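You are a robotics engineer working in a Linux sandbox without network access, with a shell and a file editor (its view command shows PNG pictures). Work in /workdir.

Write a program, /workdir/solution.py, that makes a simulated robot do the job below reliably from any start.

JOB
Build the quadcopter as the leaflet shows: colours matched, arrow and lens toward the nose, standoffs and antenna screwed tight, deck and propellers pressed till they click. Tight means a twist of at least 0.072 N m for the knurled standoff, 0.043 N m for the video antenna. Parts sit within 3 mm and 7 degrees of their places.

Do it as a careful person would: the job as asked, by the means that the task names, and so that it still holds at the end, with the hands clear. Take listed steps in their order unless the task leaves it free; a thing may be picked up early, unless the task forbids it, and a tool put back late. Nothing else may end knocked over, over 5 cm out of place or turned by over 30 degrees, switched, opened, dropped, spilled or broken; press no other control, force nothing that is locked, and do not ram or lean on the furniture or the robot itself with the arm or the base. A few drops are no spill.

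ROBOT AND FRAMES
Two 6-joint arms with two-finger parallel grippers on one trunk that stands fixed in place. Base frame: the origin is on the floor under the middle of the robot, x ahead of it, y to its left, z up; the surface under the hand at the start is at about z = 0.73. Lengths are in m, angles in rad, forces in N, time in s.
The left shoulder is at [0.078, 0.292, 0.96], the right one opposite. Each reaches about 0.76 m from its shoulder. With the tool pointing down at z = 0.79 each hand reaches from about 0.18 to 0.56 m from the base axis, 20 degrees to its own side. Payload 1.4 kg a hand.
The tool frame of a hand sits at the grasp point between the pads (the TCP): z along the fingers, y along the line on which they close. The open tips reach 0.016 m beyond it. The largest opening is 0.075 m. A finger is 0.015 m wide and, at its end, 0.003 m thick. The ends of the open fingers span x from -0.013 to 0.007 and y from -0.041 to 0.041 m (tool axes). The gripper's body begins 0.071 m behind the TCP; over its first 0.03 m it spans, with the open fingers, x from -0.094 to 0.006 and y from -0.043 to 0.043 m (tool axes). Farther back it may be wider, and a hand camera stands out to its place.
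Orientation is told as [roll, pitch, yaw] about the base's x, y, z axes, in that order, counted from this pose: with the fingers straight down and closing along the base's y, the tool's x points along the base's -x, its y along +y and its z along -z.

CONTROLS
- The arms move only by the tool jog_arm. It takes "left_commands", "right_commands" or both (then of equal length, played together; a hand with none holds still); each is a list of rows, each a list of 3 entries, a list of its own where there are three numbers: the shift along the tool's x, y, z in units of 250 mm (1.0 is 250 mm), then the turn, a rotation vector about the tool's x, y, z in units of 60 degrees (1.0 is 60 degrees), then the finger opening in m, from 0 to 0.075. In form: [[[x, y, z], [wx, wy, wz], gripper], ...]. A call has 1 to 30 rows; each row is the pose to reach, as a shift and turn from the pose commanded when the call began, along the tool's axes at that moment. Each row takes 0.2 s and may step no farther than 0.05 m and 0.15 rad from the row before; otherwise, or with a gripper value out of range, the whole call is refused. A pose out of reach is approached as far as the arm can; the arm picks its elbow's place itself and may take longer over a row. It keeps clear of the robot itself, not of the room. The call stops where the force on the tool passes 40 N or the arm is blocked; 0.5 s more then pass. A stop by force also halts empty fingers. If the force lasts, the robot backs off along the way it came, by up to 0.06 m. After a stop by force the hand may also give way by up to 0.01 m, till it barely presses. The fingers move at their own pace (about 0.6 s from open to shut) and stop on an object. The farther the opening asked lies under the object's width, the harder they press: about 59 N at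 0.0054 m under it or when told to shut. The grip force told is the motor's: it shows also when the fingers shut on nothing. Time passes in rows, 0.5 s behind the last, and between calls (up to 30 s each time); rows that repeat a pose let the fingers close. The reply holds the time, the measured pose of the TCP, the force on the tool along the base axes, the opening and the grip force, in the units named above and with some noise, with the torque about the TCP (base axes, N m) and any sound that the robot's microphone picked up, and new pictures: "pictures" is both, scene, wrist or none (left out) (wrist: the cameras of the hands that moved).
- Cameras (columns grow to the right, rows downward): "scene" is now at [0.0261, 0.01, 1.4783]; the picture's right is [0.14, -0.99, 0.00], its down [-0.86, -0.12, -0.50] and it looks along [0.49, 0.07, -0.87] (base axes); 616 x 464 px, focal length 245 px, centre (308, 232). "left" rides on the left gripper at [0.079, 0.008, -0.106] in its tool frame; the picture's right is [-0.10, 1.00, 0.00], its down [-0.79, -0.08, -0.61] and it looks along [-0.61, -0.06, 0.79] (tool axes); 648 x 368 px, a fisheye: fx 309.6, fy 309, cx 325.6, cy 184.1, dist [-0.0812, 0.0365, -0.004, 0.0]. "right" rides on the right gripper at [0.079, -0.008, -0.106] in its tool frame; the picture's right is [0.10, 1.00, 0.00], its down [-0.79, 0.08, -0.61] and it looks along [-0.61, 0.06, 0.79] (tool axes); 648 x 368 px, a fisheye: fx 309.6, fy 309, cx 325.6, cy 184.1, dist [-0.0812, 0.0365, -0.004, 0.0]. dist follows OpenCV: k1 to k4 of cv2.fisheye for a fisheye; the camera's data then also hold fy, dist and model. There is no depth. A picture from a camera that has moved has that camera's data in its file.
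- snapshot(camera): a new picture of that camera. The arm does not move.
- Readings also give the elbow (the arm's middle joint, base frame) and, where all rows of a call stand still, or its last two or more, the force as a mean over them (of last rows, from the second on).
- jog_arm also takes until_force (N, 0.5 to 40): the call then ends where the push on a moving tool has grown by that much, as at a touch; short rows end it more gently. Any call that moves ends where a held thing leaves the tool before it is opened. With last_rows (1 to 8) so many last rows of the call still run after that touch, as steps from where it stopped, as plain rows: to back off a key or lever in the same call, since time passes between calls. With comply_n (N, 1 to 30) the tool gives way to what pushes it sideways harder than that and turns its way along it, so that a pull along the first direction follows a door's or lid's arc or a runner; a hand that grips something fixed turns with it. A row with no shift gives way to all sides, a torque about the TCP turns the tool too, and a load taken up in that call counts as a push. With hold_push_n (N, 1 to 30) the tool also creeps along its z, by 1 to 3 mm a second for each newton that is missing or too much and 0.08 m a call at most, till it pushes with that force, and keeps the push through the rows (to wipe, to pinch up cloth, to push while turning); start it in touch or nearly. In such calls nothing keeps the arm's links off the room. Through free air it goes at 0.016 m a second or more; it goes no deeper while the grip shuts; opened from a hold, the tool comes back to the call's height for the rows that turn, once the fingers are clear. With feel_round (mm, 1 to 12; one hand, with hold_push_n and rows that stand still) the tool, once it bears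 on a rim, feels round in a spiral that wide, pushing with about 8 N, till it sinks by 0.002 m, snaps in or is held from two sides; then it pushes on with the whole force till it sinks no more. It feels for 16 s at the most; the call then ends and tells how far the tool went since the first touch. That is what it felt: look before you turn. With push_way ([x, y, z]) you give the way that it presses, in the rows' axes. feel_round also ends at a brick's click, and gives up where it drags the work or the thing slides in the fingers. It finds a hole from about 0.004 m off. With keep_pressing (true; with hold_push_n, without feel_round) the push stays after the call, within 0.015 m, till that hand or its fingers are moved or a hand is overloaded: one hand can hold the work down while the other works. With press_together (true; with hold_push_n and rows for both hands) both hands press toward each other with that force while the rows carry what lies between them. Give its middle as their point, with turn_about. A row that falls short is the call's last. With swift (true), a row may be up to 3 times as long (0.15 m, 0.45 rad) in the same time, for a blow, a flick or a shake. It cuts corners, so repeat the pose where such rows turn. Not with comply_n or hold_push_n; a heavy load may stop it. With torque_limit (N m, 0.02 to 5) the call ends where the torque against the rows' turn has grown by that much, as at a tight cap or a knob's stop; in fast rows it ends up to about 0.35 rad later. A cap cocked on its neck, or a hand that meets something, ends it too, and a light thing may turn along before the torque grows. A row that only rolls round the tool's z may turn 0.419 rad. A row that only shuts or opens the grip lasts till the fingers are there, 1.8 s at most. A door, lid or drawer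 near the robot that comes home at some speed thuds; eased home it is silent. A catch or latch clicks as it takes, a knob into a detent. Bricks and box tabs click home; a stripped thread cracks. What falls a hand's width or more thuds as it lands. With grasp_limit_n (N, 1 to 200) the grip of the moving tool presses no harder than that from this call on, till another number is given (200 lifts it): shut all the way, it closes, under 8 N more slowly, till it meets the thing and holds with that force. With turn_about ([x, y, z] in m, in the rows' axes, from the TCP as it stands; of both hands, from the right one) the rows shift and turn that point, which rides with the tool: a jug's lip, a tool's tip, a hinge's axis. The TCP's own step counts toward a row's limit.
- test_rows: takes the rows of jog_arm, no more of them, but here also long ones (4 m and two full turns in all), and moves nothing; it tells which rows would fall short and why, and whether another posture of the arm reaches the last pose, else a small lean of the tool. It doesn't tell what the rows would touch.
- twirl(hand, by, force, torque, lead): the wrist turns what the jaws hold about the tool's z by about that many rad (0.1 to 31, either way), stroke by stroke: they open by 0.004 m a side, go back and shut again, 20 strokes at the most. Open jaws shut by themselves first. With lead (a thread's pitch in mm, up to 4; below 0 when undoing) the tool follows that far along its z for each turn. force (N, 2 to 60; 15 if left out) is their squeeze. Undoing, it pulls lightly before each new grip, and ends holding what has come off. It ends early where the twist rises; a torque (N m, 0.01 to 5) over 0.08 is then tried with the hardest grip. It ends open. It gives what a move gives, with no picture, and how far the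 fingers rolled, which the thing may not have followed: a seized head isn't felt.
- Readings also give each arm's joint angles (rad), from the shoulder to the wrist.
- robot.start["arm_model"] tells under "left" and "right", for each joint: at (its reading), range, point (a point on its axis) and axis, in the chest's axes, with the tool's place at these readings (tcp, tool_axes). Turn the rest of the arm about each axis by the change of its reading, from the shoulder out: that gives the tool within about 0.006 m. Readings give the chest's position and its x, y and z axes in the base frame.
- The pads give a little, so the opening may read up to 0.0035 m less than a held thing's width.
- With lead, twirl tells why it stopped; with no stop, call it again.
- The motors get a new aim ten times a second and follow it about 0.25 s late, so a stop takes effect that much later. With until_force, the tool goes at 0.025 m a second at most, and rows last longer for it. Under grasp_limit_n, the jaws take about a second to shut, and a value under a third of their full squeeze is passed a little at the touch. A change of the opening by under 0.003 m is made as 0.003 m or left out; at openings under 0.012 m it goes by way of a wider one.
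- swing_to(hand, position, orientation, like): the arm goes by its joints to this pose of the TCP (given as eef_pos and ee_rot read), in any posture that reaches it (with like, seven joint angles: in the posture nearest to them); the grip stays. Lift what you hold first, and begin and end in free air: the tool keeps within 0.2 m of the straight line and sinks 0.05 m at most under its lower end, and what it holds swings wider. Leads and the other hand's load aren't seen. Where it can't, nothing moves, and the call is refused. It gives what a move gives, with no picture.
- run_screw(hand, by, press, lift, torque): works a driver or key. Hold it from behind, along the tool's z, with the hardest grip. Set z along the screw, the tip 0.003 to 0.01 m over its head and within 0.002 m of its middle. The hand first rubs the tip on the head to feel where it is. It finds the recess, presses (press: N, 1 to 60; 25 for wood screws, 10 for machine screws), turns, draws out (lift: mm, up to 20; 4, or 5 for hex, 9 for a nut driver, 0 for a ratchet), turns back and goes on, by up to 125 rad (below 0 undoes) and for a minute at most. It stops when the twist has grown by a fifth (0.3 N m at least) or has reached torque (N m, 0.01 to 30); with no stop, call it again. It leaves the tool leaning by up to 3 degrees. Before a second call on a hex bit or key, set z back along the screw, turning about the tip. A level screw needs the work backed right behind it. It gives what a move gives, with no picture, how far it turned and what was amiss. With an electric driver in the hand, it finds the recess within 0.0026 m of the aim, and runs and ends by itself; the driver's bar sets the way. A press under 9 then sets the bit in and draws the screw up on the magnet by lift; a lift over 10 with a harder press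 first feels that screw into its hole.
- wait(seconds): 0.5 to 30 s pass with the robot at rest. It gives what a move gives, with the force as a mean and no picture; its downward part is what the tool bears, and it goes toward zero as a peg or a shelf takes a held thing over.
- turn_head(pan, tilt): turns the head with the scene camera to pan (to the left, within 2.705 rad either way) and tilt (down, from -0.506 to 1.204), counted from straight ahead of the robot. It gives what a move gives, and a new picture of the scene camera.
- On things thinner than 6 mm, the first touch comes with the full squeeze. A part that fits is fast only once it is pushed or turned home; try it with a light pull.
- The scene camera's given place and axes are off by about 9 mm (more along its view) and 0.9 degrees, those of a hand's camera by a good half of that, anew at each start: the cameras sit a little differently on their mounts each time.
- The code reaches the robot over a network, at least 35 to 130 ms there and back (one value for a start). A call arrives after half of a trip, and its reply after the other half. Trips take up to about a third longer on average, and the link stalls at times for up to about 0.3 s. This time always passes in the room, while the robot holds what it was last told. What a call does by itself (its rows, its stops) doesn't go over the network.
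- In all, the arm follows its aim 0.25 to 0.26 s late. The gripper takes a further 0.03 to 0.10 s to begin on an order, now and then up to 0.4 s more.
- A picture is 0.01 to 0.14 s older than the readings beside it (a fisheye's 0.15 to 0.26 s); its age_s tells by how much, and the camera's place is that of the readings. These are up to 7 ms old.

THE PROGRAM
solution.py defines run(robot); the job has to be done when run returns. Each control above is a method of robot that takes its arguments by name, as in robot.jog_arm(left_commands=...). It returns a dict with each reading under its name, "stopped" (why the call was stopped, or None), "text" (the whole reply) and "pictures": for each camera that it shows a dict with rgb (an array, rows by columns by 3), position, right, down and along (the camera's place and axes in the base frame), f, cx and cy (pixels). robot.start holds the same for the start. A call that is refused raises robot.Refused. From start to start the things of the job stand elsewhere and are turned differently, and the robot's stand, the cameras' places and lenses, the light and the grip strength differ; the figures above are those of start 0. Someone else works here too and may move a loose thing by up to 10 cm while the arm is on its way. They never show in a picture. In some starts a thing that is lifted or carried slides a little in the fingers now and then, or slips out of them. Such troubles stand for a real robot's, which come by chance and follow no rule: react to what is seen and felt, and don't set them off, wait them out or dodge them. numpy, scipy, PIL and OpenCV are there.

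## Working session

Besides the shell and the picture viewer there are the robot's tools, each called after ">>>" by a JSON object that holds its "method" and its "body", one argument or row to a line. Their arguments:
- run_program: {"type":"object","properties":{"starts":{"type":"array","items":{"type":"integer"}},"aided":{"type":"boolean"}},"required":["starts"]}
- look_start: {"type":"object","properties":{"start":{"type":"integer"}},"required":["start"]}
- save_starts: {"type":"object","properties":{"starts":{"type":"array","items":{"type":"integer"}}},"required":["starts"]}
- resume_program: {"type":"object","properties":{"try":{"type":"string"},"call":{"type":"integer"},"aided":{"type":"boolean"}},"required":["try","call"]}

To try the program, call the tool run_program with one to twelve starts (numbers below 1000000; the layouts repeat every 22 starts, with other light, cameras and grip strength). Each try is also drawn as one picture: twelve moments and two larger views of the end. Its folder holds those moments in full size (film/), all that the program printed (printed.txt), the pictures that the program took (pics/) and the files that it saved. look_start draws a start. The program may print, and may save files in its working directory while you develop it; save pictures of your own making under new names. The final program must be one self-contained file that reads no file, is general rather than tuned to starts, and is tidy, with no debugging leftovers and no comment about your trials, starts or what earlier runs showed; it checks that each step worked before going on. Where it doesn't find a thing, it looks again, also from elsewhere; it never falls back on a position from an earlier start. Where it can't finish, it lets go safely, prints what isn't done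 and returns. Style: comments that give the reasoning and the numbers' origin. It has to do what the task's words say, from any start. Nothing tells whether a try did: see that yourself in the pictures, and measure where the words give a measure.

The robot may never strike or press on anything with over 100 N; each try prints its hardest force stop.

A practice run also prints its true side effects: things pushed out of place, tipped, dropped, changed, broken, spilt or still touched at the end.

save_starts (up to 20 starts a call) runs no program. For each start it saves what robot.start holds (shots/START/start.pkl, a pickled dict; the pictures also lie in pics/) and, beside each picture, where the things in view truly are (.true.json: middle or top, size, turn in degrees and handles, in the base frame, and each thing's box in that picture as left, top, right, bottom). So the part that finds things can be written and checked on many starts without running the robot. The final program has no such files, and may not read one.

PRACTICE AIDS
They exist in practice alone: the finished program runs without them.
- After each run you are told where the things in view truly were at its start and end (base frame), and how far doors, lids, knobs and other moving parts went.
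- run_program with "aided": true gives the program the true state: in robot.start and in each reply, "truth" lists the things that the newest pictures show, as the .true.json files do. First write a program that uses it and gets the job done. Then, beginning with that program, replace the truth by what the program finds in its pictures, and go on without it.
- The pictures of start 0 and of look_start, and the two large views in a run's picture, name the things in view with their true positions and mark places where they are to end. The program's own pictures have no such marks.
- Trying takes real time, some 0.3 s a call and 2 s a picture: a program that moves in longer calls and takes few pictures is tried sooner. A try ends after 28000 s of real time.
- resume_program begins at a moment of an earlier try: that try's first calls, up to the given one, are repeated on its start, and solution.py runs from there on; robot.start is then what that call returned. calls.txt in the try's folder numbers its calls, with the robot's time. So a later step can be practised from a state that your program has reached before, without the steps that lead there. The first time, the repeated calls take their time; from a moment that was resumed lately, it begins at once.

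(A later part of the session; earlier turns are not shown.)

```bash
cd /workdir && cat src/a0_base.py src/c_parts.py src/d_arm.py
```

```text
from functools import cached_property, lru_cache, partial

import cv2
import numpy as np
from scipy.linalg import block_diag
from scipy.spatial import ConvexHull
from scipy.spatial.transform import Rotation

MM = 1e-3
DEG = np.pi / 180
UP = np.array([0.0, 0.0, 1.0])


# ---------------------------------------------------------------------------
# Poses are 4 x 4 matrices, in metres. Most functions also take stacks of them.
# ---------------------------------------------------------------------------

def rot(axis, a):
    R, i, j = np.zeros(np.shape(a) + (3, 3)), (axis + 1) % 3, (axis + 2) % 3
    R[..., axis, axis] = 1
    R[..., i, i] = R[..., j, j] = np.cos(a)
    R[..., j, i], R[..., i, j] = np.sin(a), -np.sin(a)
    return R


rot_x, rot_y, rot_z = (partial(rot, axis) for axis in range(3))


def rot_of(vector):
    return cv2.Rodrigues(np.asarray(vector, float))[0]


def vector_of(R):
    return Rotation.from_matrix(R).as_rotvec()


def pose(R=None, p=(0, 0, 0)):
    R = np.eye(3) if R is None else R
    T = np.zeros(np.broadcast_shapes(R.shape[:-2], np.shape(p)[:-1]) + (4, 4))
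    T[..., :3, :3], T[..., :3, 3], T[..., 3, 3] = R, p, 1
    return T


def inv(T):
    return pose(T[:3, :3].T, -T[:3, :3].T @ T[:3, 3])


def apply(T, points):
    return np.asarray(points, float) @ T[:3, :3].T + T[:3, 3]


def shifted(T, by):
    return pose(T[..., :3, :3], T[..., :3, 3] + by)


def raised(T, by):
    return shifted(T, np.multiply.outer(by, UP))


def moved(T, step):
    """T shifted by step[:3] and turned about its own origin by step[3:]."""
    return pose(rot_of(step[3:]) @ T[..., :3, :3], T[..., :3, 3] + step[:3])


def step_between(A, B):
    """The step that moved() needs to get from A to B."""
    return np.r_[B[:3, 3] - A[:3, 3], vector_of(B[:3, :3] @ A[:3, :3].T)]


def norm(v):
    return float(np.linalg.norm(v))


def unit(v):
    return v / np.maximum(np.linalg.norm(v, axis=-1, keepdims=True), 1e-12)


def distances(A, B):
    """From each of the points A to each of the points B."""
    return np.sqrt(sum((A[..., :, None, k] - B[..., None, :, k]) ** 2 for k in range(A.shape[-1])))


def wrap(a):
    return (a + np.pi) % (2 * np.pi) - np.pi


def yaw_of(T):
    return np.arctan2(T[1, 0] - T[0, 1], T[0, 0] + T[1, 1])


def angle_between(a, b):
    return float(np.arctan2(norm(np.cross(a, b)), np.dot(a, b)))


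def swing(a, b):
    """The least rotation that takes the direction a to b."""
    return rot_of(unit(np.cross(a, b)) * angle_between(a, b))


# ---------------------------------------------------------------------------
# The things of the job, measured in close pictures (mm). Each has z up as it
# is built in; the frame's nose, the arrow and the lens point along y.
# ---------------------------------------------------------------------------

DIAGONALS = [np.pi / 4 + k * np.pi / 2 for k in range(4)]
PATCHES = ["red", "blue", "red", "blue"]
STUD, PEG, PIN, MOTOR = 33.94, 16.97, 18.38, 127.3  # from the frame's middle, along a diagonal
BED = 14.3  # the frame's upper face
# The leaflet is an A3 sheet; the middles of its figures and of its blank spots, leftward and upward.
LEAFLET_LEAN = rot_y(30 * DEG)
FIGURES = [(164, 219), (-159, 222), (164, 120), (83, 132), (4, 132), (-78, 125), (-159, 130), (165, 36), (42, 50), (-119, 46)]
BLANKS = [(102, 78), (-18, 78), (102, 18), (-18, 18), (-60, 46), (-180, 46), (192, 18), (138, 18), (110, 156), (32, 156),
          (-24, 156), (108, 106), (56, 106), (-22, 106), (-130, 282), (-180, 282), (-60, 20), (-180, 76)]


def fourfold(*solids):
    return [turned(solid, rot_z(a)) for a in DIAGONALS for solid in solids]


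def post(x, r, z0, z1, paint="steel"):
    return lathe(x, 0, [(r, z0), (r, z1 - 1), (r - 1, z1)], paint, 12)


def hole(x, r, z):
    return rod(x, 0, r, z, z + 0.05, "hole", 12)


def frame_solids():
    body = [(s * x, t * y) for s in (1, -1) for t in (1, -1) for x, y in ((32, 34), (18, 42.5))]
    solids = [prism(body, BED - 3, BED, "black"), box(-18, 18, -88, 78, BED - 3, BED, "black")]
    solids += [turned(box(10, 38.2, -6.15, 6.15, BED, BED + 0.1, paint), rot_z(a))
               for a, paint in zip(DIAGONALS, PATCHES)]
    solids += fourfold(post(STUD, 2, BED, BED + 16.5), post(PEG, 1.6, BED, BED + 6.3),
                       rod(34.5, 0, 5.7, 0, BED - 3, "hole"))
    solids += [box(-11.6, 11.6, y - 4.7, y + 4.7, 0, BED - 3, "hole") for y in (64, -72)]
    solids += fence(12, 49, 73, 2.5, BED, BED + 9, "orange")[:3] + [box(-12, 12, 73, 75.5, BED, BED + 4.3, "orange")]
    solids += fence(14, -63, -45, 2.5, BED, BED + 8, "orange")
    return solids + [rod(0, -79, 6, BED, BED + 4, "brass"), rod(0, -79, 2.7, BED + 4, BED + 10, "brass", 12)]


def motor_arm_solids(paint):
    """Along x, with the origin where the frame's middle will be."""
    top = BED + 5.2
    return [box(11, MOTOR, -7.95, 7.95, BED, top, "black"), rod(MOTOR, 0, 14.9, BED - 0.3, top - 0.3, "black", 24),
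            rod(MOTOR, 0, 13.4, top - 0.3, 24, "hole", 24),
            lathe(MOTOR, 0, [(13.7, 24), (13.7, 37), (11.5, 39.1)], paint, 24), post(MOTOR, 2, 39.1, 47),
            box(71.9, 84.2, -8.4, 8.4, BED - 0.45, top + 0.45, paint), hole(PEG, 2.2, top), hole(STUD, 2.2, top),
            lathe(MOTOR, 0, [(8.5, -0.3), (11.1, BED - 0.3)], "hole")]


def propeller_solids(paint, twist):
    blade = np.array([(x, s * w, 3.44 + s * w * twist + d) for x, w in ((5.6, 4.1), (27.7, 8), (50, 5.9), (62, 1.95))
                      for s in (1, -1) for d in (-0.6, 0.6)]), paint
    return [lathe(0, 0, [(6.55, 0), (6.55, 12), (5.6, 15.2), (3.1, 17.3)], paint), blade, turned(blade, rot_z(np.pi))]


def bevelled(x, y, height, e, paint):
    return np.array([(s * (x - a), t * (y - b), z) for s in (1, -1) for t in (1, -1)
                     for a, b, d in ((0, e, e), (e, 0, e), (e, e, 0)) for z in (d, height - d)]), paint


def power_board_solids():
    chips = [box(x - 2.4, x + 2.4, y - 2, y + 2, 8.8, 8.9, "chip") for x in (-7, 0, 7) for y in (-13, -5, 5, 13)]
    pads = [box(x - 2.1, x + 2.1, -9.5, 9.5, 8.8, 8.9, "pad") for x in (-15.6, 15.6)]
    return [box(-18, 18, -18, 18, 0, 7.4, "slate"), box(-18, 18, -18, 18, 7.4, 8.8, "green")] + chips + pads + fourfold(hole(PIN, 1.75, 8.8))


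def finger_solids(side):
    """One finger in the tool's axes, with its pad at y = 0."""
    kink = [(-25.8, 0.6, -9), (-25.8, 3.6, -9), (6, 0.5, -9), (6, 6.5, -9)]
    tip = [(x, y, z) for x, z in ((-7.4, 16), (4.5, 16), (6, 14)) for y in (0.4, 2.7)]
    back = [(-48, 0.9, -39.2), (-48, 11, -39.2), (-48, 2.4, -60), (-48, 22, -60)]
    root = [(5.7, 0.7, -60), (6.8, 22.9, -51), (6, 25.8, -60)]
    slide = [(x, y, z) for x, z in ((-62, -47), (-95, -54), (-95, -66), (-48, -66)) for y in (0, 20)]
    return [turned((np.array(points, float) * [1, side, 1], "finger"), rot_y(0.5 * DEG), (0.3, 0, 0))
            for points in (tip + kink, kink + back + root, back + slide)]


SHAPES = {
    "frame": Shape(frame_solids()),
    "red arm": Shape(motor_arm_solids("red")),
    "blue arm": Shape(motor_arm_solids("blue")),
    "clamp plate": Shape([box(-29, 29, -29, 29, 0, 3, "grey")] + fourfold(hole(STUD, 2.2, 3), rod(PIN, 0, 1.3, 3, 25.5, "steel", 12))),
    "standoff": Shape([lathe(0, 0, [(5.2, 0), (6, 8), (6, 22), (5.2, 30)], "brass"), post(0, 2, 30, 36), hole(0, 2.2, -0.05)]),
    "power board": Shape(power_board_solids()),
    "flight controller": Shape([box(-18, 18, -18, 18, 0, 11.5, "purple"), box(-3.5, 3.5, -15, 1, 11.5, 11.6, "label"),
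                                prism([(-9.8, 1), (9.8, 1), (0, 15.4)], 11.5, 11.6, "label")] + fourfold(hole(PIN, 1.8, 11.5))),
    "receiver": Shape([bevelled(13, 8, 19, 0.8, "yellow")]),
    "nose camera": Shape([box(-11, 11, -11, 11, 0, 22.4, "white"), turned(rod(0, 0, 6.4, 11, 22.3, "hole"), rot_x(-np.pi / 2), (0, 0, 12.5))]),
    "antenna": Shape([lathe(0, 0, [(6, 0), (6, 8), (3.3, 10.7)], "brass"), rod(0, 0, 2.25, 10.7, 54.3, "black", 12),
                      lathe(0, 0, [(6, 54.3), (7.5, 55.8), (7.5, 70.8), (6, 72.3)], "teal")]),
    "deck": Shape([box(-29, 29, -35, 35, 0, 3, "black")] + fence(15.8, -31, 31, 3, 3, 12.6, "orange") + fourfold(hole(STUD, 2.75, 3))),
    "battery": Shape([bevelled(15, 30, 27.3, 1.6, "pack"), box(-11.2, 11.2, -23.4, 23.4, 27.3, 27.4, "print")]),
    "red propeller": Shape(propeller_solids("red", 0.32)),
    "blue propeller": Shape(propeller_solids("blue", -0.32)),
    "bar": Shape([box(-111.5, 111.5, -12.5, 12.5, 0, 11.5, "white")], 2.5),
    "stand": Shape([box(-102.5, 102.5, -35, 35, 0, 2, "white")] + [box(x - 20.5, x + 20.5, -20.5, 20.5, 2, 11, "white") for x in (-57, 57)], 2.5),
    "rack": Shape([box(-113, 113, -20, 20, 0, 2, "white")] + [rod(46 * k, 0, 1.5, 2, 8, "white", 6) for k in range(-2, 3)], 2.5),
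    "leaflet": Shape([turned(box(0, 1, -210, 210, 0, 297, "white"), LEAFLET_LEAN)], 8),
    "table": Shape([box(-352, 352, -510, 510, -25, 0, "table")], 8),
}
# The things and their numbers, those that are easiest to tell first.
KINDS = {"frame": 1, "red arm": 2, "blue arm": 2, "red propeller": 2, "blue propeller": 2, "deck": 1,
         "flight controller": 1, "power board": 1, "receiver": 1, "battery": 1, "antenna": 1, "standoff": 4,
         "stand": 1, "bar": 1, "rack": 1, "clamp plate": 1, "nose camera": 1}
FLAT = ("stand", "bar", "rack")  # things may lie on these
FIXED = FLAT + ("leaflet",)
LANDMARKS = ("frame", "red propeller", "blue propeller", "power board", "receiver", "battery")
SYMMETRY = {"clamp plate": 4, "power board": 2, "receiver": 2, "battery": 2, "deck": 2, "red propeller": 2,
            "blue propeller": 2, "standoff": 16, "antenna": 16, "stand": 2, "bar": 2, "rack": 2}
# In how many turns each is tried once it is found, as its outline from above hardly tells them apart.
TURNS = {"frame": 2, "flight controller": 4, "power board": 2, "receiver": 6, "nose camera": 12, "battery": 4}
# Where things go: what bears them, their places on it (mm), and from how far above these they are guided.
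CORNERS = [(STUD * np.cos(a), STUD * np.sin(a)) for a in DIAGONALS]
SEATS = {
    "red arm": ("frame", [pose(rot_z(a)) for a in DIAGONALS[::2]], 16.5),
    "blue arm": ("frame", [pose(rot_z(a)) for a in DIAGONALS[1::2]], 16.5),
    "clamp plate": ("frame", [pose(None, (0, 0, 19.5 * MM))], 11.3),
    "standoff": ("frame", [pose(None, np.array([x, y, 22.5]) * MM) for x, y in CORNERS], 8.3),
    "power board": ("clamp plate", [pose(None, (0, 0, 3 * MM))], 22.5),
    "flight controller": ("clamp plate", [pose(None, (0, 0, 11.8 * MM))], 13.7),
    "receiver": ("frame", [pose(None, np.array([0, -54, BED]) * MM)], 8),
    "nose camera": ("frame", [pose(None, np.array([0, 61, BED]) * MM)], 9),
    "antenna": ("frame", [pose(None, np.array([0, -79, BED + 4]) * MM)], 7.3),
    "deck": ("frame", [pose(None, (0, 0, 52.5 * MM))], 6),
    "battery": ("deck", [pose(None, (0, 0, 3 * MM))], 9.6),
    "red propeller": ("red arm", [pose(None, np.array([MOTOR, 0, 39.1]) * MM)], 8),
    "blue propeller": ("blue arm", [pose(None, np.array([MOTOR, 0, 39.1]) * MM)], 8),
}
FINGERS = [Shape(finger_solids(side), 1.5) for side in (1, -1)]
PALM = Shape([box(-94, 7, -44, 44, -84, -61, "finger"), rod(-44, 0, 30, -198, -84, "finger")], 8)
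for _finger in FINGERS:  # only the free ends are true enough to be fitted
    _finger.rank[(_finger.points[:, 2] < -0.05) | (_finger.points[:, 0] < -0.04)] = np.inf


# ---------------------------------------------------------------------------
# The arms. Links and joint ranges are those of robot.start["arm_model"].
# ---------------------------------------------------------------------------

JOINT_LOW = np.array([-2.583, -1.536, 0.035, -1.536, 0.035, -2.059])
JOINT_HIGH = np.array([3.019, 2.059, 3.054, 1.536, 3.107, 2.059])
LINKS = np.array([(0.02, 0, 0), (0, 0, 0.264), (-0.06, 0, 0.245), (0, 0, 0.074), (0.044, 0, 0.1663)])
# The weights (N) that each joint bears: of the elbow, the two parts of the wrist, and the hand.
WEIGHTS = np.triu(np.ones((6, 4)), -1)[[0, 1, 2, 3, 4, 4]] * (12.3, 4.9, 3.9, 6.9)
# How far a joint trails its aim while it moves (rad): its friction over its stiffness (N m/rad). The shoulder's
# friction grows with its load (rad for each N m). A joint sticks and slips, so a step finer than FINEST does more harm than good.
TRAIL = np.array([0.004, 0.0046, 0.005, 0.004, 0.004, 0.003])
TRAIL_BY_LOAD = np.array([0, 0.0009, 0, 0, 0, 0])
STIFFNESS = np.array([80, 80, 80, 10, 10, 10])
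FINEST = np.array([0.0012, 0.0008, 0.001, 0.0015, 0.0025, 0.003])
WIDEST = 0.075
DOWN = np.diag([-1.0, 1.0, -1.0])  # the tool's axes with the fingers straight down
BALLS = np.r_[np.full(12, 0.042), 0.072, 0.042, 0.042]  # radii
# The robot refuses poses at which it would meet itself. By test_rows, it takes its hand as these balls (place in
# the tool's axes, and radius), and its trunk ends in a shelf with this front and top. That is true to 4 mm.
HAND_BALLS = np.array([(83, 0, -127, 25), (-45, 0, -115, 53)] + [
    (x, side * y, z, r) for side in (1, -1) for x, y, z, r in ((-86, 55, -62, 19), (-2, 38, 0, 20), (-2, 52, -56, 22), (-36, 28, -59, 46))]) * MM
SHELF = (0.156, 0.857)


class Arm:
    """The kinematics of one arm, its readings, and what it was last told."""

    def __init__(self, name, reply):
        self.name = name
        self.side = 1 if name == "right" else -1
        self.base = np.array([0.06, -0.3 * self.side, 0.96])
        self.parked = np.array([-0.1 if name == "right" else -0.5, 0.1, 1.7, 1.25, np.pi / 2, 0])
        self.read(reply)
        self.aim, self.opening = self.q.copy(), min(self.gap, WIDEST)
        self.astray = False  # whether the robot has changed its aim by itself
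        self.wary = 0.0  # more room to keep from the robot's own body, after it has refused a pose

    def chain(self, q):
        """Points on the six joint axes, the axes, and the tool's pose."""
        A = rot_z(self.side * q[..., 0])
        p = self.base + A @ LINKS[0]
        points, axes = [self.base + 0 * p], [self.side * A[..., 2]]
        for k in (1, 2, 3):
            points.append(p)
            axes.append(A[..., 1])
            A = A @ rot_y(q[..., k])
            p = p + A @ LINKS[k]
        B = A @ rot_x(self.side * (q[..., 4] - np.pi / 2)) @ rot_z(self.side * q[..., 5])
        axes += [self.side * A[..., 0], self.side * B[..., 2]]
        return np.stack(points + [p, p], axis=-2), np.stack(axes, axis=-2), pose(B, p + B @ LINKS[4])

    def forward(self, q):
        return self.chain(q)[2]

    def jacobian(self, q, point):
        points, axes, _ = self.chain(q)
        return np.vstack([np.cross(axes, point - points).T, axes.T])

    def loads(self, q):
        """Roughly, the torques of the arm's weight, taken to sit at the elbow, the wrist and the hand."""
        points, axes, T = self.chain(q)
        masses = np.concatenate([points[..., 2:5, :], (T @ (-0.03, 0, -0.1, 1))[..., None, :3]], axis=-2)
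        moments = WEIGHTS @ masses - WEIGHTS.sum(axis=1)[:, None] * points
        return moments[..., 0] * axes[..., 1] - moments[..., 1] * axes[..., 0]

    def balls(self, q):
        """The middles of balls that cover the arm from the shoulder to the wrist, then the palm, the camera and the fingers."""
        points, axes, T = self.chain(q)
        shoulder, elbow, fourth, wrist = (points[..., k, :] for k in (1, 2, 3, 4))
        links = [a + (b - a) * k / 4 for a, b in ((shoulder, elbow), (elbow, fourth)) for k in range(4)]
        hand = [(T @ (x, 0, z, 1))[..., :3] for x, z in ((-0.044, -0.085), (0.07, -0.113), (-0.01, -0.02))]
        return np.stack([shoulder - 0.06 * UP] + links + [fourth, wrist, wrist - 0.063 * self.side * axes[..., 4, :]] + hand, axis=-2)

    def clearance(self, q, gap):
        """The room between the hand and the robot's own upper arm and trunk."""
        T, links = self.forward(q), self.balls(q)
        at = HAND_BALLS[:, :3] @ T[..., :3, :3].swapaxes(-1, -2) + T[..., None, :3, 3]
        at += np.sign(HAND_BALLS[:, 1:2]) * (T[..., :3, 1] * np.maximum(np.asarray(gap)[..., None] - 0.04, 0) / 2)[..., None, :]
        shelf = np.linalg.norm(np.maximum(np.concatenate([at, links[..., 9:12, :]], axis=-2)[..., ::2] - SHELF, 0), axis=-1)
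        own = distances(links[..., :8, :], at).min(axis=-2) - BALLS[0] - HAND_BALLS[:, 3]
        return np.minimum(own.min(axis=-1), (shelf - np.r_[HAND_BALLS[:, 3], BALLS[9:12]]).min(axis=-1))

    def trail(self, q):
        return TRAIL + TRAIL_BY_LOAD * np.abs(self.loads(q))

    def inverse(self, T):
        """The elbow-up joint angles for a tool pose; out of reach, the elbow is straight."""
        wrist = T[..., :3, 3] - T[..., :3, :3] @ LINKS[4] - self.base
        heading = np.arctan2(wrist[..., 1], wrist[..., 0])
        M = rot_z(-heading) @ T[..., :3, :3]
        pitch = np.arctan2(M[..., 0, 2], M[..., 2, 2]) % (2 * np.pi)
        out = np.hypot(wrist[..., 0], wrist[..., 1]) - LINKS[0, 0] - LINKS[3, 2] * np.sin(pitch)
        up = wrist[..., 2] - LINKS[3, 2] * np.cos(pitch)
        a, b = LINKS[1, 2], np.hypot(LINKS[2, 0], LINKS[2, 2])
        bend = np.arccos(np.clip((out * out + up * up - a * a - b * b) / (2 * a * b), -1, 1))
        shoulder = np.arctan2(out, up) - np.arctan2(b * np.sin(bend), a + b * np.cos(bend))
        elbow = bend + np.arctan2(-LINKS[2, 0], LINKS[2, 2])
        return np.stack([self.side * heading, shoulder, elbow, pitch - shoulder - elbow,
                         np.pi / 2 - self.side * np.arcsin(np.clip(M[..., 1, 2], -1, 1)),
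                         self.side * np.arctan2(M[..., 1, 0], M[..., 1, 1])], axis=-1)

    def read(self, reply):
        """The joints read in steps of 1.5 mrad; the TCP's place, given to 0.1 mm, refines them."""
        q = np.delete(reply[self.name + "_joint angles"], 2)
        p = self.forward(q)[:3, 3]
        J = self.jacobian(q, p)[:3]
        miss = np.array(reply[self.name + "_eef_pos"]) - p
        self.q = q + J.T @ np.linalg.solve(J @ J.T + np.eye(3) * 0.1 ** 2, miss)
        self.gap = reply[self.name + "_finger_gap"]
        self.squeeze = reply[self.name + "_finger_force"]
        self.force = np.array(reply.get(self.name + "_mean force") or reply[self.name + "_ft_force"])
        self.torque = np.array(reply[self.name + "_wrist_torque"])

    def aims_along(self, path):
        """Aims that draw each joint along the path against its friction; one that is there is left alone."""
        aims, aim, at = [], self.q, self.q
        for q, trail in zip(path, self.trail(np.array(path))):
            moves = np.abs(q - at) > FINEST
            aim = np.where(moves, q + np.sign(q - at) * trail, aim)
            at = np.where(moves, q, at)
            aims.append(aim)
        return aims

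    def learn(self, step):
        """The robot doesn't tell its aim, but in free air that lies just ahead of each joint's last step."""
        trail = self.trail(self.q)
        miss = np.where(np.abs(step) < 0.003, np.clip(self.aim, self.q - trail, self.q + trail), self.q + np.sign(step) * trail) - self.aim
        self.aim = self.aim + np.clip(np.abs(miss) / 0.012, 0.8 if self.astray else 0.3, 0.8) * miss
        self.astray = False

    def fill(self, aims):
        """The aims with more between them, so that no row passes 0.05 m or 0.15 rad."""
        rows, last = [], self.aim
        for aim in np.clip(aims, JOINT_LOW + 0.01, JOINT_HIGH - 0.01):
            for n in range(1, 200):
                between = np.linspace(last, aim, n + 1)
                poses = self.forward(between)
                steps = np.array([step_between(A, B) for A, B in zip(poses, poses[1:])]).reshape(-1, 2, 3)
                if (np.linalg.norm(steps, axis=2) < (0.048, 0.144)).all():
                    break
            rows += list(between[1:])
            last = aim
        return rows

    def rows(self, aims, opening):
        poses = inv(self.forward(self.aim)) @ self.forward(np.array(aims))
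        return [[(T[:3, 3] / 0.25).tolist(), (vector_of(T[:3, :3]) / (60 * DEG)).tolist(), float(opening)]
                for T in poses]
```

```bash
cd /workdir && cat src/b_solid.py src/e_belief.py src/i_grips.py
```

```text
# ---------------------------------------------------------------------------
# Shapes: unions of convex solids, given in mm, that rays can be cast at.
# ---------------------------------------------------------------------------

def prism(outline, z0, z1, paint):
    return np.array([(x, y, z) for z in (z0, z1) for x, y in outline], float), paint


def box(x0, x1, y0, y1, z0, z1, paint):
    return prism([(x0, y0), (x1, y0), (x1, y1), (x0, y1)], z0, z1, paint)


def lathe(x, y, profile, paint, n=16):
    """An upright round solid from (radius, z) pairs, as wide on average as the true circle."""
    a = (np.arange(n) + 0.5) * 2 * np.pi / n
    k = np.pi / n / np.sin(np.pi / n)
    return np.array([(x + k * r * np.cos(t), y + k * r * np.sin(t), z) for r, z in profile for t in a]), paint


def rod(x, y, r, z0, z1, paint, n=16):
    return lathe(x, y, [(r, z0), (r, z1)], paint, n)


def turned(solid, R, shift=(0, 0, 0)):
    return solid[0] @ R.T + shift, solid[1]


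def fence(x, y0, y1, wall, z0, z1, paint):
    """Four walls round the floor from -x to x and from y0 to y1."""
    return [box(-x - wall, -x, y0 - wall, y1 + wall, z0, z1, paint),
            box(x, x + wall, y0 - wall, y1 + wall, z0, z1, paint),
            box(-x, x, y0 - wall, y0, z0, z1, paint), box(-x, x, y1, y1 + wall, z0, z1, paint)]


class Shape:
    """Planes for ray casting, and points along the edges for fitting to pictures."""

    def __init__(self, solids, spacing=1.2):
        self.solids = solids
        faces, ends, sides, part, first = [], [], [], [], 0
        for points, _ in solids:
            hull = ConvexHull(points)
            eq = hull.equations
            face = (np.abs(eq[:, None] - eq[None]).max(axis=2) < 1e-5).argmax(axis=1)
            faces.append(eq[np.unique(face)] * [1, 1, 1, MM])
            for i, others in enumerate(hull.neighbors):
                for k, j in enumerate(others):
                    if i < j and face[i] != face[j]:
                        a, b = np.delete(hull.simplices[i], k)
                        n = int(np.ceil(norm(points[a] - points[b]) / spacing - 0.2))
                        ends += [(first + a, first + b)] * n
                        sides += [(eq[i, :3], eq[j, :3])] * n
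                        part += list((np.arange(n) + 0.5) / max(n, 1))
            first += len(points)
        self.corners = np.vstack([p for p, _ in solids]) * MM
        self.ends, self.part, self.sides = np.array(ends), np.array(part)[:, None], np.array(sides)
        # Any share of the points, taken by rank, lies evenly along the edges.
        self.spacing, self.rank = spacing * MM, np.arange(len(ends)) * 0.618034 % 1
        a, b = self.corners[self.ends[:, 0]], self.corners[self.ends[:, 1]]
        self.points, self.tangents = a + (b - a) * self.part, unit(b - a)
        self.sharp = (self.sides[:, 0] * self.sides[:, 1]).sum(axis=1) < np.cos(50 * DEG)
        self.faces = faces
        owner = np.repeat(np.arange(len(solids)), [len(p) for p, _ in solids])
        self.hulls = [np.vstack([self.corners[owner == k], self.points[(owner[self.ends[:, 0]] == k) & (self.rank < 0.06)]])
                      for k in range(len(solids))]
        self.paint = np.array([PAINT_NO[c] for _, c in solids])
        self.middles = np.array([(p.min(axis=0) + p.max(axis=0)) / 2 for p, _ in solids]) * MM
        self.radii = np.array([np.linalg.norm(p * MM - m, axis=1).max() for (p, _), m in zip(solids, self.middles)])
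        self.low, self.high = self.corners.min(axis=0), self.corners.max(axis=0)
        self.middle = (self.low + self.high) / 2
        self.radius = np.linalg.norm(self.corners - self.middle, axis=1).max()

    def cast(self, origin, rays, depth, paint, normal, R):
        """Enters the hits that are nearer than depth; R turns the normals into the caller's axes."""
        to = self.middles - origin
        along = rays @ to.T
        near = (along ** 2 > (to ** 2).sum(axis=1) - self.radii ** 2) & (along > -self.radii)
        for k in np.flatnonzero(near.any(axis=0)):
            i = np.flatnonzero(near[:, k])
            planes = self.faces[k]
            slope = rays[i] @ planes[:, :3].T
            t = -(planes[:, :3] @ origin + planes[:, 3]) / np.where(slope == 0, 1e-12, slope)
            enter = np.where(slope < 0, t, -np.inf)
            face = enter.argmax(axis=1)
            enter = enter.max(axis=1)
            hit = (enter < np.where(slope < 0, np.inf, t).min(axis=1)) & (enter > 0) & (enter < depth[i])
            i = i[hit]
            depth[i], paint[i], normal[i] = enter[hit], self.paint[k], planes[face[hit], :3] @ R.T


def cast(things, origin, rays):
    """Depth, paint and normal of what the rays hit first among things, a list of (shape, pose)."""
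    depth, paint, normal = np.full(len(rays), 9.0), np.zeros(len(rays), int), np.zeros((len(rays), 3))
    for shape, T in things:
        to = apply(T, shape.middle) - origin
        if ((rays @ to) ** 2 > to @ to - shape.radius ** 2).any():
            shape.cast(apply(inv(T), origin), rays @ T[:3, :3], depth, paint, normal, T[:3, :3])
    return depth, paint, normal


# ---------------------------------------------------------------------------
# One Kalman filter holds the errors of everything that is not known exactly:
# the joints' zeros, the cameras' mounts, and the pose of each thing relative to
# what carries it. So every picture improves the hands' calibration as well.
# ---------------------------------------------------------------------------

TABLE = 0.73


def spread(xy, z, tilt, yaw):
    """A pose's covariance from standard deviations in mm and degrees."""
    return np.diag(np.array([xy * MM, xy * MM, z * MM, tilt * DEG, tilt * DEG, yaw * DEG]) ** 2)


def lever(by):
    """Takes a small motion to the same motion told at a point that lies so far off."""
    A = np.eye(6)
    A[:3, 3:] = np.cross(np.eye(3), by).T
    return A


def twice(R):
    return np.kron(np.eye(2), R)


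class Belief:
    def __init__(self):
        self.P = np.zeros((0, 0))
        self.bodies = []

    def enter(self, body, covariance):
        n, m = len(self.P), len(covariance)
        self.P = np.pad(self.P, (0, m))
        self.P[n:, n:] = covariance
        self.bodies.append(body)
        return slice(n, n + m)

    def update(self, H, information, pull):
        """Takes in a measurement of H x, given as its information matrix and vector."""
        PH = self.P @ H.T
        gain = PH @ np.linalg.inv(np.eye(len(H)) + information @ H @ PH)
        P = self.P - gain @ information @ PH.T
        self.P = (P + P.T) / 2
        step = gain @ pull
        for body in self.bodies:
            body.correct(step[body.index])

    def save(self):
        return self.P.copy(), [dict(vars(body)) for body in self.bodies]

    def restore(self, saved):
        self.P = saved[0].copy()
        for body, state in zip(self.bodies, saved[1]):
            vars(body).update(state)

    def transform(self, index, rows):
        """The errors at index become rows times all the errors."""
        self.P[index] = rows @ self.P
        self.P[:, index] = self.P @ rows.T


class Body:
    """Something rigid that stands in the room (parent None) or is carried by another body."""

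    def __init__(self, belief, parent, local, covariance):
        self.belief, self.parent, self.local = belief, parent, local
        self.index = belief.enter(self, covariance)

    @property
    def pose(self):
        return self.local if self.parent is None else self.parent.pose @ self.local

    def correct(self, step):
        self.local = moved(self.local, step)

    def axes(self):
        return np.eye(6) if self.parent is None else twice(self.parent.pose[:3, :3])

    def motion(self, point):
        """How the errors move this body, at that point and in base axes."""
        H = np.zeros((6, len(self.belief.P))) if self.parent is None else self.parent.motion(point)
        H[:, self.index] += lever(point - self.pose[:3, 3]) @ self.axes()
        return H

    def attach(self, parent):
        T = self.pose
        H = self.motion(T[:3, 3]) - (0 if parent is None else parent.motion(T[:3, 3]))
        self.parent, self.local = parent, T if parent is None else inv(parent.pose) @ T
        self.belief.transform(self.index, self.axes().T @ H)

    def loosen(self, covariance):
        """It may have moved by that much, in base axes."""
        self.belief.P[self.index, self.index] += self.axes().T @ covariance @ self.axes()

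    def put(self, parent, T, covariance):
        """Forgets what was known of the pose."""
        self.parent, self.local = parent, T if parent is None else inv(parent.pose) @ T
        self.belief.P[self.index] = 0
        self.belief.P[:, self.index] = 0
        self.loosen(covariance)


class Thing(Body):
    def __init__(self, belief, kind):
        super().__init__(belief, None, np.eye(4), np.zeros((6, 6)))
        self.kind, self.shape = kind, SHAPES[kind]
        self.found = self.built = self.fast = False  # fast: pressed or screwed home, where that is asked
        self.quality = self.stud = 0.0
        self.hints = []

    @property
    def middle(self):
        return apply(self.pose, self.shape.middle)

    def pieces(self):
        return [(self.shape, self.pose)]


# The hand cameras' nominal mounts, as the task gives them.
def mount_of(side):
    R = rot_z(-side * 5.6 * DEG) @ rot_y(-37.75 * DEG) @ rot_z(np.pi / 2)
    return pose(R, (0.0795, -side * 0.0078, -0.106))


class Hand:
    """Where a hand truly is. Its arm's readings leave out the joints' zeros, how they bend under
    the arm's weight, the shoulder's true place, and a little sway that changes with the posture.
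    The sizes of these come from comparing pictures of known things with the readings."""

    BENDING = np.array([0.0009, 0.003, 0.017, 0.010])  # rad for each N m, joints 2 to 5
    DOUBT = np.diag(np.r_[np.array([0.4, 0.4, 0.4, 2, 1.5, 2]) * DEG, 0.0003, 0.001, 0.008, 0.008] ** 2)
    SWAY = spread(0.6, 0.6, 0.2, 0.2)

    def __init__(self, belief, arm):
        self.belief, self.arm, self.name = belief, arm, arm.name
        self.shoulder = Body(belief, None, pose(rot_y(-0.016), arm.base), spread(5, 4, 0.15, 0))
        self.errors = np.r_[np.zeros(6), self.BENDING, np.zeros(6)]
        self.index = belief.enter(self, block_diag(self.DOUBT, self.SWAY))
        self.q, self.gap = arm.q, arm.gap
        self.correct(0)
        self.camera = Body(belief, self, mount_of(arm.side), spread(4, 4, 0.4, 0.4))
        self.white = self.held = None

    def correct(self, step):
        self.errors = self.errors + step
        self.pose = self.pose_at(self.q)

    def slack(self, q):
        """How the errors change the joint angles."""
        return np.c_[np.eye(6), np.diag(self.arm.loads(q))[:, 1:5]]

    def offsets(self, q):
        return self.errors[:6] + self.arm.loads(q) * np.r_[0, self.errors[6:10], 0]

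    def pose_at(self, q):
        T = self.arm.forward(q + self.offsets(q))
        return moved(self.shoulder.local @ shifted(T, -self.arm.base), self.errors[10:])

    def joints_for(self, T):
        """The readings at which the tool is truly at T."""
        q = self.arm.inverse(shifted(inv(self.shoulder.local) @ moved(T, -self.errors[10:]), self.arm.base))
        return q - self.offsets(q - self.offsets(q))

    def motion(self, point):
        H, slack = self.shoulder.motion(point), self.slack(self.q)
        H[:, self.index] = np.c_[self.arm.jacobian(self.q + slack @ self.errors[:10], point) @ slack,
                                 lever(point - self.pose[:3, 3])]
        return H

    def stand(self, q, gap):
        travel = norm(q - self.q)
        self.q, self.gap = q, gap
        keep = np.exp(-travel / 3 - (travel / 0.6) ** 2)
        sway = slice(self.index.stop - 6, self.index.stop)
        self.belief.P[sway] *= keep
        self.belief.P[:, sway] *= keep
        self.belief.P[sway, sway] += (1 - keep ** 2) * self.SWAY
        self.correct(np.r_[np.zeros(10), (keep - 1) * self.errors[10:]])

    def pieces(self):
        fingers = [(shape, self.pose @ pose(None, (0, side * self.gap / 2, 0))) for shape, side in zip(FINGERS, (1, -1))]
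        return fingers + [(PALM, self.pose)]


# ---------------------------------------------------------------------------
# The ways to hold each thing, and the ways it can lie.
# ---------------------------------------------------------------------------

def across_y(width, x0, x1, z0, z1):
    """Two faces for the pads: the pose of a rectangle midway between them, its size, and their distance (mm)."""
    return [(pose(None, np.array([(x0 + x1) / 2, 0, (z0 + z1) / 2]) * MM), (x1 - x0, z1 - z0), width)]


def spun(pinches, turn, x=0):
    return [(pose(rot_z(turn), (x * MM, 0, 0)) @ T, size, width) for T, size, width in pinches]


def across_x(*numbers):
    return spun(across_y(*numbers), np.pi / 2)


def all_round(width, z0, z1, x=0):
    return [pinch for k in range(8) for pinch in spun(across_y(width, -1.5, 1.5, z0, z1), k * np.pi / 8, x)]


def square(width, z0, z1):
    return across_y(width, -width / 2, width / 2, z0, z1) + across_x(width, -width / 2, width / 2, z0, z1)


PINCHES = {
    "frame": across_x(64, -34, 34, BED - 3, BED) + across_x(29, 47, 73, BED, BED + 9) + across_x(33, -65, -43, BED, BED + 8),
    "clamp plate": square(58, 0, 3),
    "standoff": all_round(12, 0, 30) + [(pose(rot_x(np.pi / 2), (0, 0, 18 * MM)), (7, 7), 36)],
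    "power board": square(36, 0, 8.8),
    "flight controller": square(36, 0, 11.5),
    "receiver": across_y(16, -13, 13, 0, 19) + across_x(26, -8, 8, 0, 19),
    "nose camera": across_x(22, -11, 11, 0, 22.4),
    "antenna": all_round(15, 55.8, 70.8),
    "deck": across_x(37.6, -34, 34, 3, 12.6) + across_y(68, -18, 18, 3, 12.6),
    "battery": across_x(30, -28, 28, 1.6, 25.7) + across_y(60, -13, 13, 1.6, 25.7),
}
for _colour in ("red", "blue"):
    PINCHES[_colour + " arm"] = across_y(15.9, 42, 71, BED, BED + 5.2) + all_round(27.4, 24, 37, MOTOR)
    PINCHES[_colour + " propeller"] = all_round(13.1, 0, 12)
PAD_MIDDLE = np.array([-0.0015, 0, 0.010])  # of the circle that fits into the end of a pad
SPARE = 0.0035  # between an open finger and the thing
# What is screwed is held from straight above, with the fingertips at this height (mm): on a standoff, over the plate's pins.
SCREWED = {"standoff": 24.3, "antenna": 58}


def centre_of_mass(shape):
    return np.average(shape.middles, axis=0, weights=[ConvexHull(points).volume for points, _ in shape.solids])


@lru_cache(None)
def grips(kind):
    """The tool's poses in the thing's axes, the widths, and the costs. A grip is the better the more
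    of the pads it uses, against turning too, and the nearer it is to the middle of the weight."""
    x, z = (v.ravel() for v in np.meshgrid(np.arange(-25, 6, 1.0), np.arange(-8.5, 16, 1.0)))
    pad = np.c_[x, 0 * x, z][x > -7.4 - 0.736 * (16 - z)] * MM - PAD_MIDDLE
    leans = np.array([rot_y(k * 7.5 * DEG) @ DOWN @ flip for k in range(48) for flip in (np.eye(3), rot_z(np.pi))])
    weight, found, known = centre_of_mass(SHAPES[kind]), [], {}
    for T, size, width in PINCHES[kind]:
        if size not in known:
            half = np.array(size) / 2
            u = np.linspace(-1, 1, 2 * int(min(half[0] / 4, 3)) + 3) * (half[0] - 2) if half[0] > 4 else (-4.6, -3.3, 0, 3.3, 4.6)
            v = np.linspace(-half[1] + min(6.3, half[1] * 4), half[1] + 4.8, 5 + int(half[1] / 2))
            spots = np.array([(a, 0, b) for a in u for b in v]) * MM
            on = (pad @ leans.transpose(0, 2, 1))[:, None] + spots[:, None]
            inside = (np.abs(on[..., ::2]) < half * MM).all(axis=-1)
            area = inside.sum(axis=-1)
            # On a narrow face the pad needn't reach beyond the middle.
            i, j = np.nonzero((area >= 12) & ((half[0] > 4) | (np.outer(leans[:, 0, 2], spots[:, 0]) < -0.3 * np.abs(spots[:, 0]) + 1e-9)))
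            on, inside, area = on[i, j], inside[i, j, :, None], area[i, j]
            middle = (on * inside).sum(axis=1) / area[:, None]
            lever_arm = np.sqrt((((on - middle[:, None]) * inside) ** 2).sum(axis=(1, 2)) / area)
            known[size] = pose(leans[i], spots[j] - leans[i] @ PAD_MIDDLE), middle, 25 / area + 0.003 / lever_arm
        poses, middle, cost = known[size]
        off = np.linalg.norm(apply(T, middle) - weight, axis=1)
        found.append((T @ poses, np.full(len(cost), width * MM), cost + off / 0.04 + (size[0] < 8 and width > 20) * 3))
    if kind in SCREWED:
        poses = pose(rot_z(np.arange(24) * 15 * DEG) @ DOWN, (0, 0, (SCREWED[kind] + 16) * MM))
        found.append((poses, np.full(24, PINCHES[kind][0][2] * MM), np.full(24, 2.0)))
    return [np.concatenate(column) for column in zip(*found)]


@lru_cache(None)
def rests(kind):
    """The turns in which the thing lies stably, the most upright first: on those faces of its hull that its weight is over."""
    shape = SHAPES[kind]
    hull, weight = ConvexHull(shape.corners), centre_of_mass(shape)
    normals, offsets = hull.equations[:, :3], hull.equations[:, 3]
    feet = weight - normals * (normals @ weight + offsets)[:, None]
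    stable = (feet @ normals.T + offsets).max(axis=1) < 1e-6
    areas = np.linalg.norm(np.cross(*np.diff(shape.corners[hull.simplices], axis=1).transpose(1, 0, 2)), axis=1)
    areas = (normals @ normals.T > 0.9995) @ areas
    downs = []
    for i in np.argsort(-areas):
        if stable[i] and areas[i] > areas.max() / 8 and all((spins(kind) @ normals[i] @ down).max() < np.cos(20 * DEG) for down in downs):
            downs.append(normals[i])
    return [swing(down, -UP) if down[2] < 0.999 else rot_x(np.pi) for down in sorted(downs, key=lambda down: down[2])]
```

```bash
cd /workdir && cat src/j_world.py
```

```text
# ---------------------------------------------------------------------------
# What is known of the hands and the things.
# ---------------------------------------------------------------------------

STILL = np.zeros((6, 6))


def evidence(S, information, pull):
    """The log likelihood of a measurement of errors with the covariance S."""
    A = np.eye(6) + S @ information
    return (pull @ np.linalg.solve(A, S @ pull) - np.linalg.slogdet(A)[1]) / 2


def spins(kind):
    """The turns about its z that leave a thing the same."""
    return rot_z(np.linspace(0, 2 * np.pi, SYMMETRY.get(kind, 1), endpoint=False))


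class World:
    def __init__(self, arms):
        self.belief = Belief()
        self.hands = [Hand(self.belief, arm) for arm in arms]
        self.things = [Thing(self.belief, kind) for kind, count in KINDS.items() for _ in range(count)]
        self.frame, self.leaflet = self.all("frame")[0], Thing(self.belief, "leaflet")
        self.table = self.site = None

    def all(self, kind):
        return [thing for thing in self.things if thing.kind == kind]

    def known(self, *but):
        return [thing for thing in self.things + [self.leaflet] if thing.found and thing not in but]

    def other(self, hand):
        return self.hands[hand is self.hands[0]]

    def ground(self, *but):
        half = SHAPES["table"].high[:2] + (0.1, 0.15)
        ground = Ground([piece for thing in self.known(*but) for piece in thing.pieces()], self.table[:2] - half, self.table[:2] + half)
        ground.wall_in(self.table)
        return ground

    def fit(self, body, picture, pieces, others, slack, maybe=STILL, least=GOOD):
        """Fits the pieces, which move with the body, and takes the result in if it is good.
        maybe: how far the body would have gone if something has moved it."""
        T = body.pose
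        H = body.motion(T[:3, 3]) - picture.hand.camera.motion(T[:3, 3])
        S = H @ self.belief.P @ H.T
        fit = Fit(picture, pieces, others, T, S + slack + maybe)
        if fit.quality > least:
            # Shapes and lenses aren't exact, however many edge points there are.
            sight = fit.edges.points.mean(axis=0) - picture.eye
            floor = spread(0.1, 0.1, 0.25, 0.25)
            floor[:3, :3] += np.outer(sight, sight) * 0.004 ** 2
            less = np.linalg.inv(np.eye(6) + fit.information @ floor)
            measured = less @ fit.information, less @ fit.pull
            fit.shifted = evidence(S + maybe, *measured) > evidence(S, *measured) + 1
            if fit.shifted:
                body.loosen(maybe)
            self.belief.update(H, *measured)
        return fit

    def observe_fingers(self, picture):
        picture.recall()
        hand = picture.hand
        others = [piece for thing in self.known() if norm(thing.middle - hand.pose[:3, 3]) < 0.12 for piece in thing.pieces()]
        return self.fit(hand, picture, hand.pieces()[:2], hand.pieces()[2:] + others, spread(0.5, 0.5, 0.1, 0.1))

    def observe(self, thing, picture, maybe=STILL, least=GOOD):
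        """The frame is fitted along with what is built on it, save the arms and propellers, which have play."""
        picture.recall()
        along = [other for other in self.load(thing) if not other.kind.startswith(("red", "blue"))]
        near = [other for other in self.known(thing, *along)
                if norm(other.middle - thing.middle) < other.shape.radius + thing.shape.radius + 0.06]
        others = [piece for body in near + [picture.hand] for piece in body.pieces()] + picture.beside
        pieces = [piece for body in [thing] + along for piece in body.pieces()]
        return self.fit(thing, picture, pieces, others, spread(0.5, 0.5, 0.3, 0.3), maybe, least)

    def follow(self, thing, picture, maybe):
        """Whether the thing is about where it is believed to be, or has moved a few times as far as maybe.
        Close to the expected place a poorer fit will do."""
        before = self.belief.save()
        quality = self.observe(thing, picture, maybe, FAIR).quality
        if quality < GOOD + 0.05:
            near = self.belief.save()
            self.belief.restore(before)
            if self.observe(thing, picture, 12 * maybe).quality > max(quality + 0.04, GOOD):
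                return True
            self.belief.restore(near)
        return quality > FAIR

    def views(self, thing, pictures):
        """The pictures that show most of the thing from near enough, the best first."""
        points = apply(thing.pose, thing.shape.points[thing.shape.rank < 40 / len(thing.shape.rank)])
        worth = []
        for picture in pictures:
            picture.recall()
            uv = picture.project(points[None])
            share = (picture.lens.shows(uv) * sample(picture.free(), uv, cv2.INTER_NEAREST)).mean()
            distance = norm(picture.eye - thing.middle)
            worth.append(share / distance ** 2 if share > 0.45 and distance < 0.55 + thing.shape.radius else 0)
        return [pictures[i] for i in np.argsort(worth)[::-1] if worth[i]]

    def appraise(self, thing, T, covariance, pictures):
        """Tries the thing at T, and tells how well the best of these pictures bear that out."""
        thing.put(thing.parent, T, covariance)
        views = self.views(thing, pictures)[:3] if len(pictures) > 1 else pictures
        qualities = sorted(self.observe(thing, picture).quality for picture in views)[-2:]
        return np.mean(qualities) if qualities else 0.0

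    def choose(self, thing, poses, covariance, pictures, sure=1.0, least=GOOD):
        """Puts the thing at the one of these poses that the pictures show best, if any is good."""
        before, best, quality = self.belief.save(), None, least
        for T in poses:
            self.belief.restore(before)
            appraised = self.appraise(thing, T, covariance, pictures)
            if appraised > quality:
                best, quality = self.belief.save(), appraised
            if quality > sure:
                break
        self.belief.restore(best or before)
        return quality if best else 0.0

    def load(self, thing):
        """What is built on the thing."""
        return [other for other in self.known() if other.built] if thing is self.frame else []

    def whole(self, thing):
        """The thing's shape with all that is built on it."""
        parts = [(other.shape, inv(thing.pose) @ other.pose) for other in self.load(thing)]
        solids = [turned(solid, T[:3, :3], T[:3, 3] / MM) for shape, T in parts for solid in shape.solids]
        return Shape(thing.shape.solids + solids, 8) if solids else thing.shape

    def search(self, thing, chart, turns, least, count=8):
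        """Looks all over the chart for the thing, lying in one of the given ways. The best places are kept as hints."""
        pictures, known, shape = [view[0] for view in chart.views], self.known(thing, *self.load(thing)), self.whole(thing)
        places = sorted((place for R in turns for place in chart.places(thing.kind, shape, R, known, count)), key=lambda place: -place[0])
        poses = [T for score, T in places[:count] if score > places[0][0] - 0.2]
        thing.attach(None)
        several, before, ranked = len(pictures) > 1, self.belief.save(), []
        covariance = spread(3, 3, 3, max(4, 0.2 / thing.shape.radius)) if several else spread(20, 0.5, 0.7, 6)
        if thing.kind in FIXED:
            covariance = spread(5, 0.7, 0.1, 3)
        for T in poses:
            ranked.append((self.appraise(thing, self.onto_others(thing, T, known), covariance, pictures), thing.pose))
            self.belief.restore(before)
            if ranked[-1][0] > SURE + 0.04:
                break
        ranked.sort(key=lambda entry: -entry[0])
        best, quality = None, least
        for appraised, T in ranked[:3 if least < SURE and several else 1]:
            for variants in (self.turns_of, self.leans_of)[:1 + (several and thing.kind not in FIXED)]:
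                if appraised > 0.3 and quality <= SURE and (variants == self.turns_of or appraised < SURE):
                    self.belief.restore(before)
                    appraised = self.choose(thing, [T] + variants(thing, T), covariance, pictures, 1.0, 0.3)
                    T = thing.pose
            if appraised > quality and quality <= SURE:
                best, quality = self.belief.save(), appraised
        self.belief.restore(best or before)
        thing.hints = [apply(T, thing.shape.middle) for _, T in ranked[:2]]
        if best:
            thing.quality, thing.found, thing.stud = quality, True, 0.0
            if thing.kind == "standoff":
                self.tell_ends(thing, self.views(thing, pictures)[:5])
        return thing.found

    def onto_others(self, thing, T, others):
        """The pose on the table, raised onto what is known to lie there."""
        x, y, _ = apply(T, thing.shape.points[thing.shape.rank < 60 / len(thing.shape.rank)]).T
        near = [other for other in others if norm(other.middle - T[:3, 3]) < other.shape.radius + 2 * thing.shape.radius]
        tops = np.max([TABLE + 0 * x] + [heights(other.shape, other.pose, x, y)[0] for other in near], axis=0)
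        return T if thing.kind in FIXED or thing is self.frame else raised(T, np.percentile(tops, 60) - TABLE)

    def turns_of(self, thing, T):
        n, centre = TURNS.get(thing.kind, 1), pose(None, apply(T, thing.shape.middle))
        angles = np.arange(1, n) * 2 * np.pi / n / SYMMETRY.get(thing.kind, 1)
        return [centre @ pose(rot_z(a)) @ inv(centre) @ T for a in angles]

    def leans_of(self, thing, T):
        """Poses with one side, or all of it, up on something about 10 mm high, and poses rolled about its x."""
        lean, middle = 0.008 / thing.shape.radius, apply(T, thing.shape.middle)
        turns = [rot_of(lean * np.array([np.cos(a), np.sin(a), 0])) @ T[:3, :3] for a in np.arange(6) * np.pi / 3]
        turns += [T[:3, :3] @ rot_x(a * DEG) for a in (-36, -18, 18, 36) if thing.kind.endswith(("arm", "propeller"))]
        return [raised(T, 0.009)] + [shifted(resting(thing.shape, R), (*middle[:2], TABLE)) for R in turns]

    def tell_ends(self, standoff, pictures):
        """Turns a standoff end for end if its stud is at the other one. The steel has nearly the table's colour, but
        from the side it is a ridge, and on the end face it is brighter than the brass, where the bore is darker."""
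        middle, axis = apply(standoff.pose, (0, 0, 0.015)), standoff.pose[:3, 2]
        for picture in pictures:
            picture.recall()
            sight = middle - picture.eye
            for way in (1, -1):
                along, across = way * np.array([15, 17, 18, 19, 20]) * MM, np.array([-1, 0, 1, -4.3, -3.5, 3.5, 4.3]) * MM
                points = middle + along[:, None, None] * axis + across[:, None] * unit(np.cross(axis, sight))
                colour = sample(picture.colour, picture.project(points))
                ridge, facing = colour[:, :3].mean(axis=1) - colour[:, 3:].mean(axis=1), -way * axis @ unit(sight)
                signs = (np.clip(facing / 0.4, 0, 1) * ridge[0, 0]
                         + max(1 - abs(facing) / 0.5, 0) * (np.abs(ridge[1:, 0]) - 2 * ridge[1:, 2]).mean())
                standoff.stud += way * np.clip(signs, -0.3, 0.3) * 0.3 / norm(sight)
        if standoff.stud < 0:
            standoff.stud *= -1
            standoff.local = standoff.local @ pose(rot_y(np.pi), (0, 0, 0.03))

    def overlapping(self, thing):
        """The other things that are over or under this one."""
        x, y, _ = apply(thing.pose, thing.shape.points[thing.shape.rank < 150 / len(thing.shape.rank)]).T
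        return [other for other in self.known(thing, *self.load(thing)) if norm(other.middle - thing.middle) < other.shape.radius + thing.shape.radius
                and (heights(other.shape, other.pose, x, y)[0] > 0).any()]

    def bottom(self, thing):
        """The height of the thing's underside beneath its middle."""
        return TABLE - self.unrest(thing)[0]

    def unrest(self, thing):
        """How far the thing would have to rise and tip to rest on the bare table."""
        T = thing.pose
        downs = np.vstack([spins(thing.kind) @ -R[2] for R in rests(thing.kind)])
        down = downs[np.argmin(downs @ T[2, :3])]
        height = ((thing.shape.corners - thing.shape.middle) @ down).max()
        return np.r_[TABLE + height - thing.middle[2], vector_of(swing(T[:3, :3] @ down, -UP))[:2]]

    def propped(self, thing):
        """Whether a loose thing seems to lie on something that isn't known."""
        return thing.kind not in FIXED and not thing.built and self.bottom(thing) > TABLE + 0.003 and not self.overlapping(thing)

    def lay(self, thing):
        """A thing that seems to rest on the bare table in one of its stable ways does so exactly."""
        miss = self.unrest(thing)
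        H, noise = thing.motion(thing.middle)[2:5], np.diag(np.array([0.3 * MM, 0.3 * DEG, 0.3 * DEG]) ** 2)
        if miss @ np.linalg.solve(H @ self.belief.P @ H.T + 9 * noise, miss) < 20 and not self.overlapping(thing):
            self.belief.update(H, np.linalg.inv(noise), np.linalg.solve(noise, miss))

    def calibrate(self, pictures):
        """Sets the hands' errors by things that are easy to tell and lie flat, found in single pictures."""
        for hand in self.hands:
            cells = []
            for picture in pictures:
                if picture.hand is hand:
                    picture.recall()
                    cells.append(picture.small[picture.bare(0.33, 0.62, 0.42)])
            cells = np.vstack(cells)
            hand.white = np.median(cells / cells.mean(axis=1, keepdims=True), axis=0).astype(np.float32)
        for picture in pictures:
            picture.recall()
            self.observe_fingers(picture.develop())
            chart, seen = None, 0
            for thing in sorted(self.things, key=lambda thing: not thing.found):
                if thing.found:
                    seen += bool(self.views(thing, [picture])) and self.observe(thing, picture).quality > GOOD
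                elif thing.kind in LANDMARKS and seen < 3:
                    chart = chart or Chart([picture], picture.eye[:2] - (0.15, 0.33), picture.eye[:2] + (0.4, 0.33))
                    seen += self.search(thing, chart, rests(thing.kind)[:1], GOOD + 0.04, 1)

    def take_stock(self, pictures):
        self.calibrate(pictures)
        chart = Chart(pictures)
        self.table = chart.table()
        chart.bound(self.table)
        for thing in self.things:
            thing.found, thing.quality = False, 0.0
        self.leaflet.put(None, find_leaflet(pictures), STILL)
        self.leaflet.found = True
        self.gather(self.things, chart)

    def gather(self, things, chart):
        """Looks for these things. Sure finds come first, so that no poorer look-alike takes their places.
        One that was seen before may have fallen and lie in any way."""
        for least in (SURE, GOOD + 0.04):
            for thing in things:
                ways = rests(thing.kind)
                usual, fallen = [ways[thing.kind == "standoff"]], thing.quality and thing is not self.frame
                if not thing.found and (least == SURE or not fallen):
                    self.search(thing, chart, usual, least)
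                if not thing.found and fallen:
                    self.search(thing, chart, ways, least, 12)
        for thing in things:
            if thing.found:
                self.lay(thing)

    def review(self, pictures, chart):
        """Checks the loose things that the pictures show, and looks for all that are missing."""
        chart.bound(self.table)
        doubted = []
        for thing in self.known():
            views = self.views(thing, pictures)[:3] if thing.kind not in FIXED and not thing.built else []
            if len(views) > 1 and not sum(self.follow(thing, picture, NUDGED) for picture in views):
                thing.found = False
                doubted.append(thing)
        self.gather([thing for thing in self.things if not thing.found and thing.kind not in FIXED], chart)
        for thing in doubted:  # what isn't seen anywhere else may just be hidden
            thing.found = True
```

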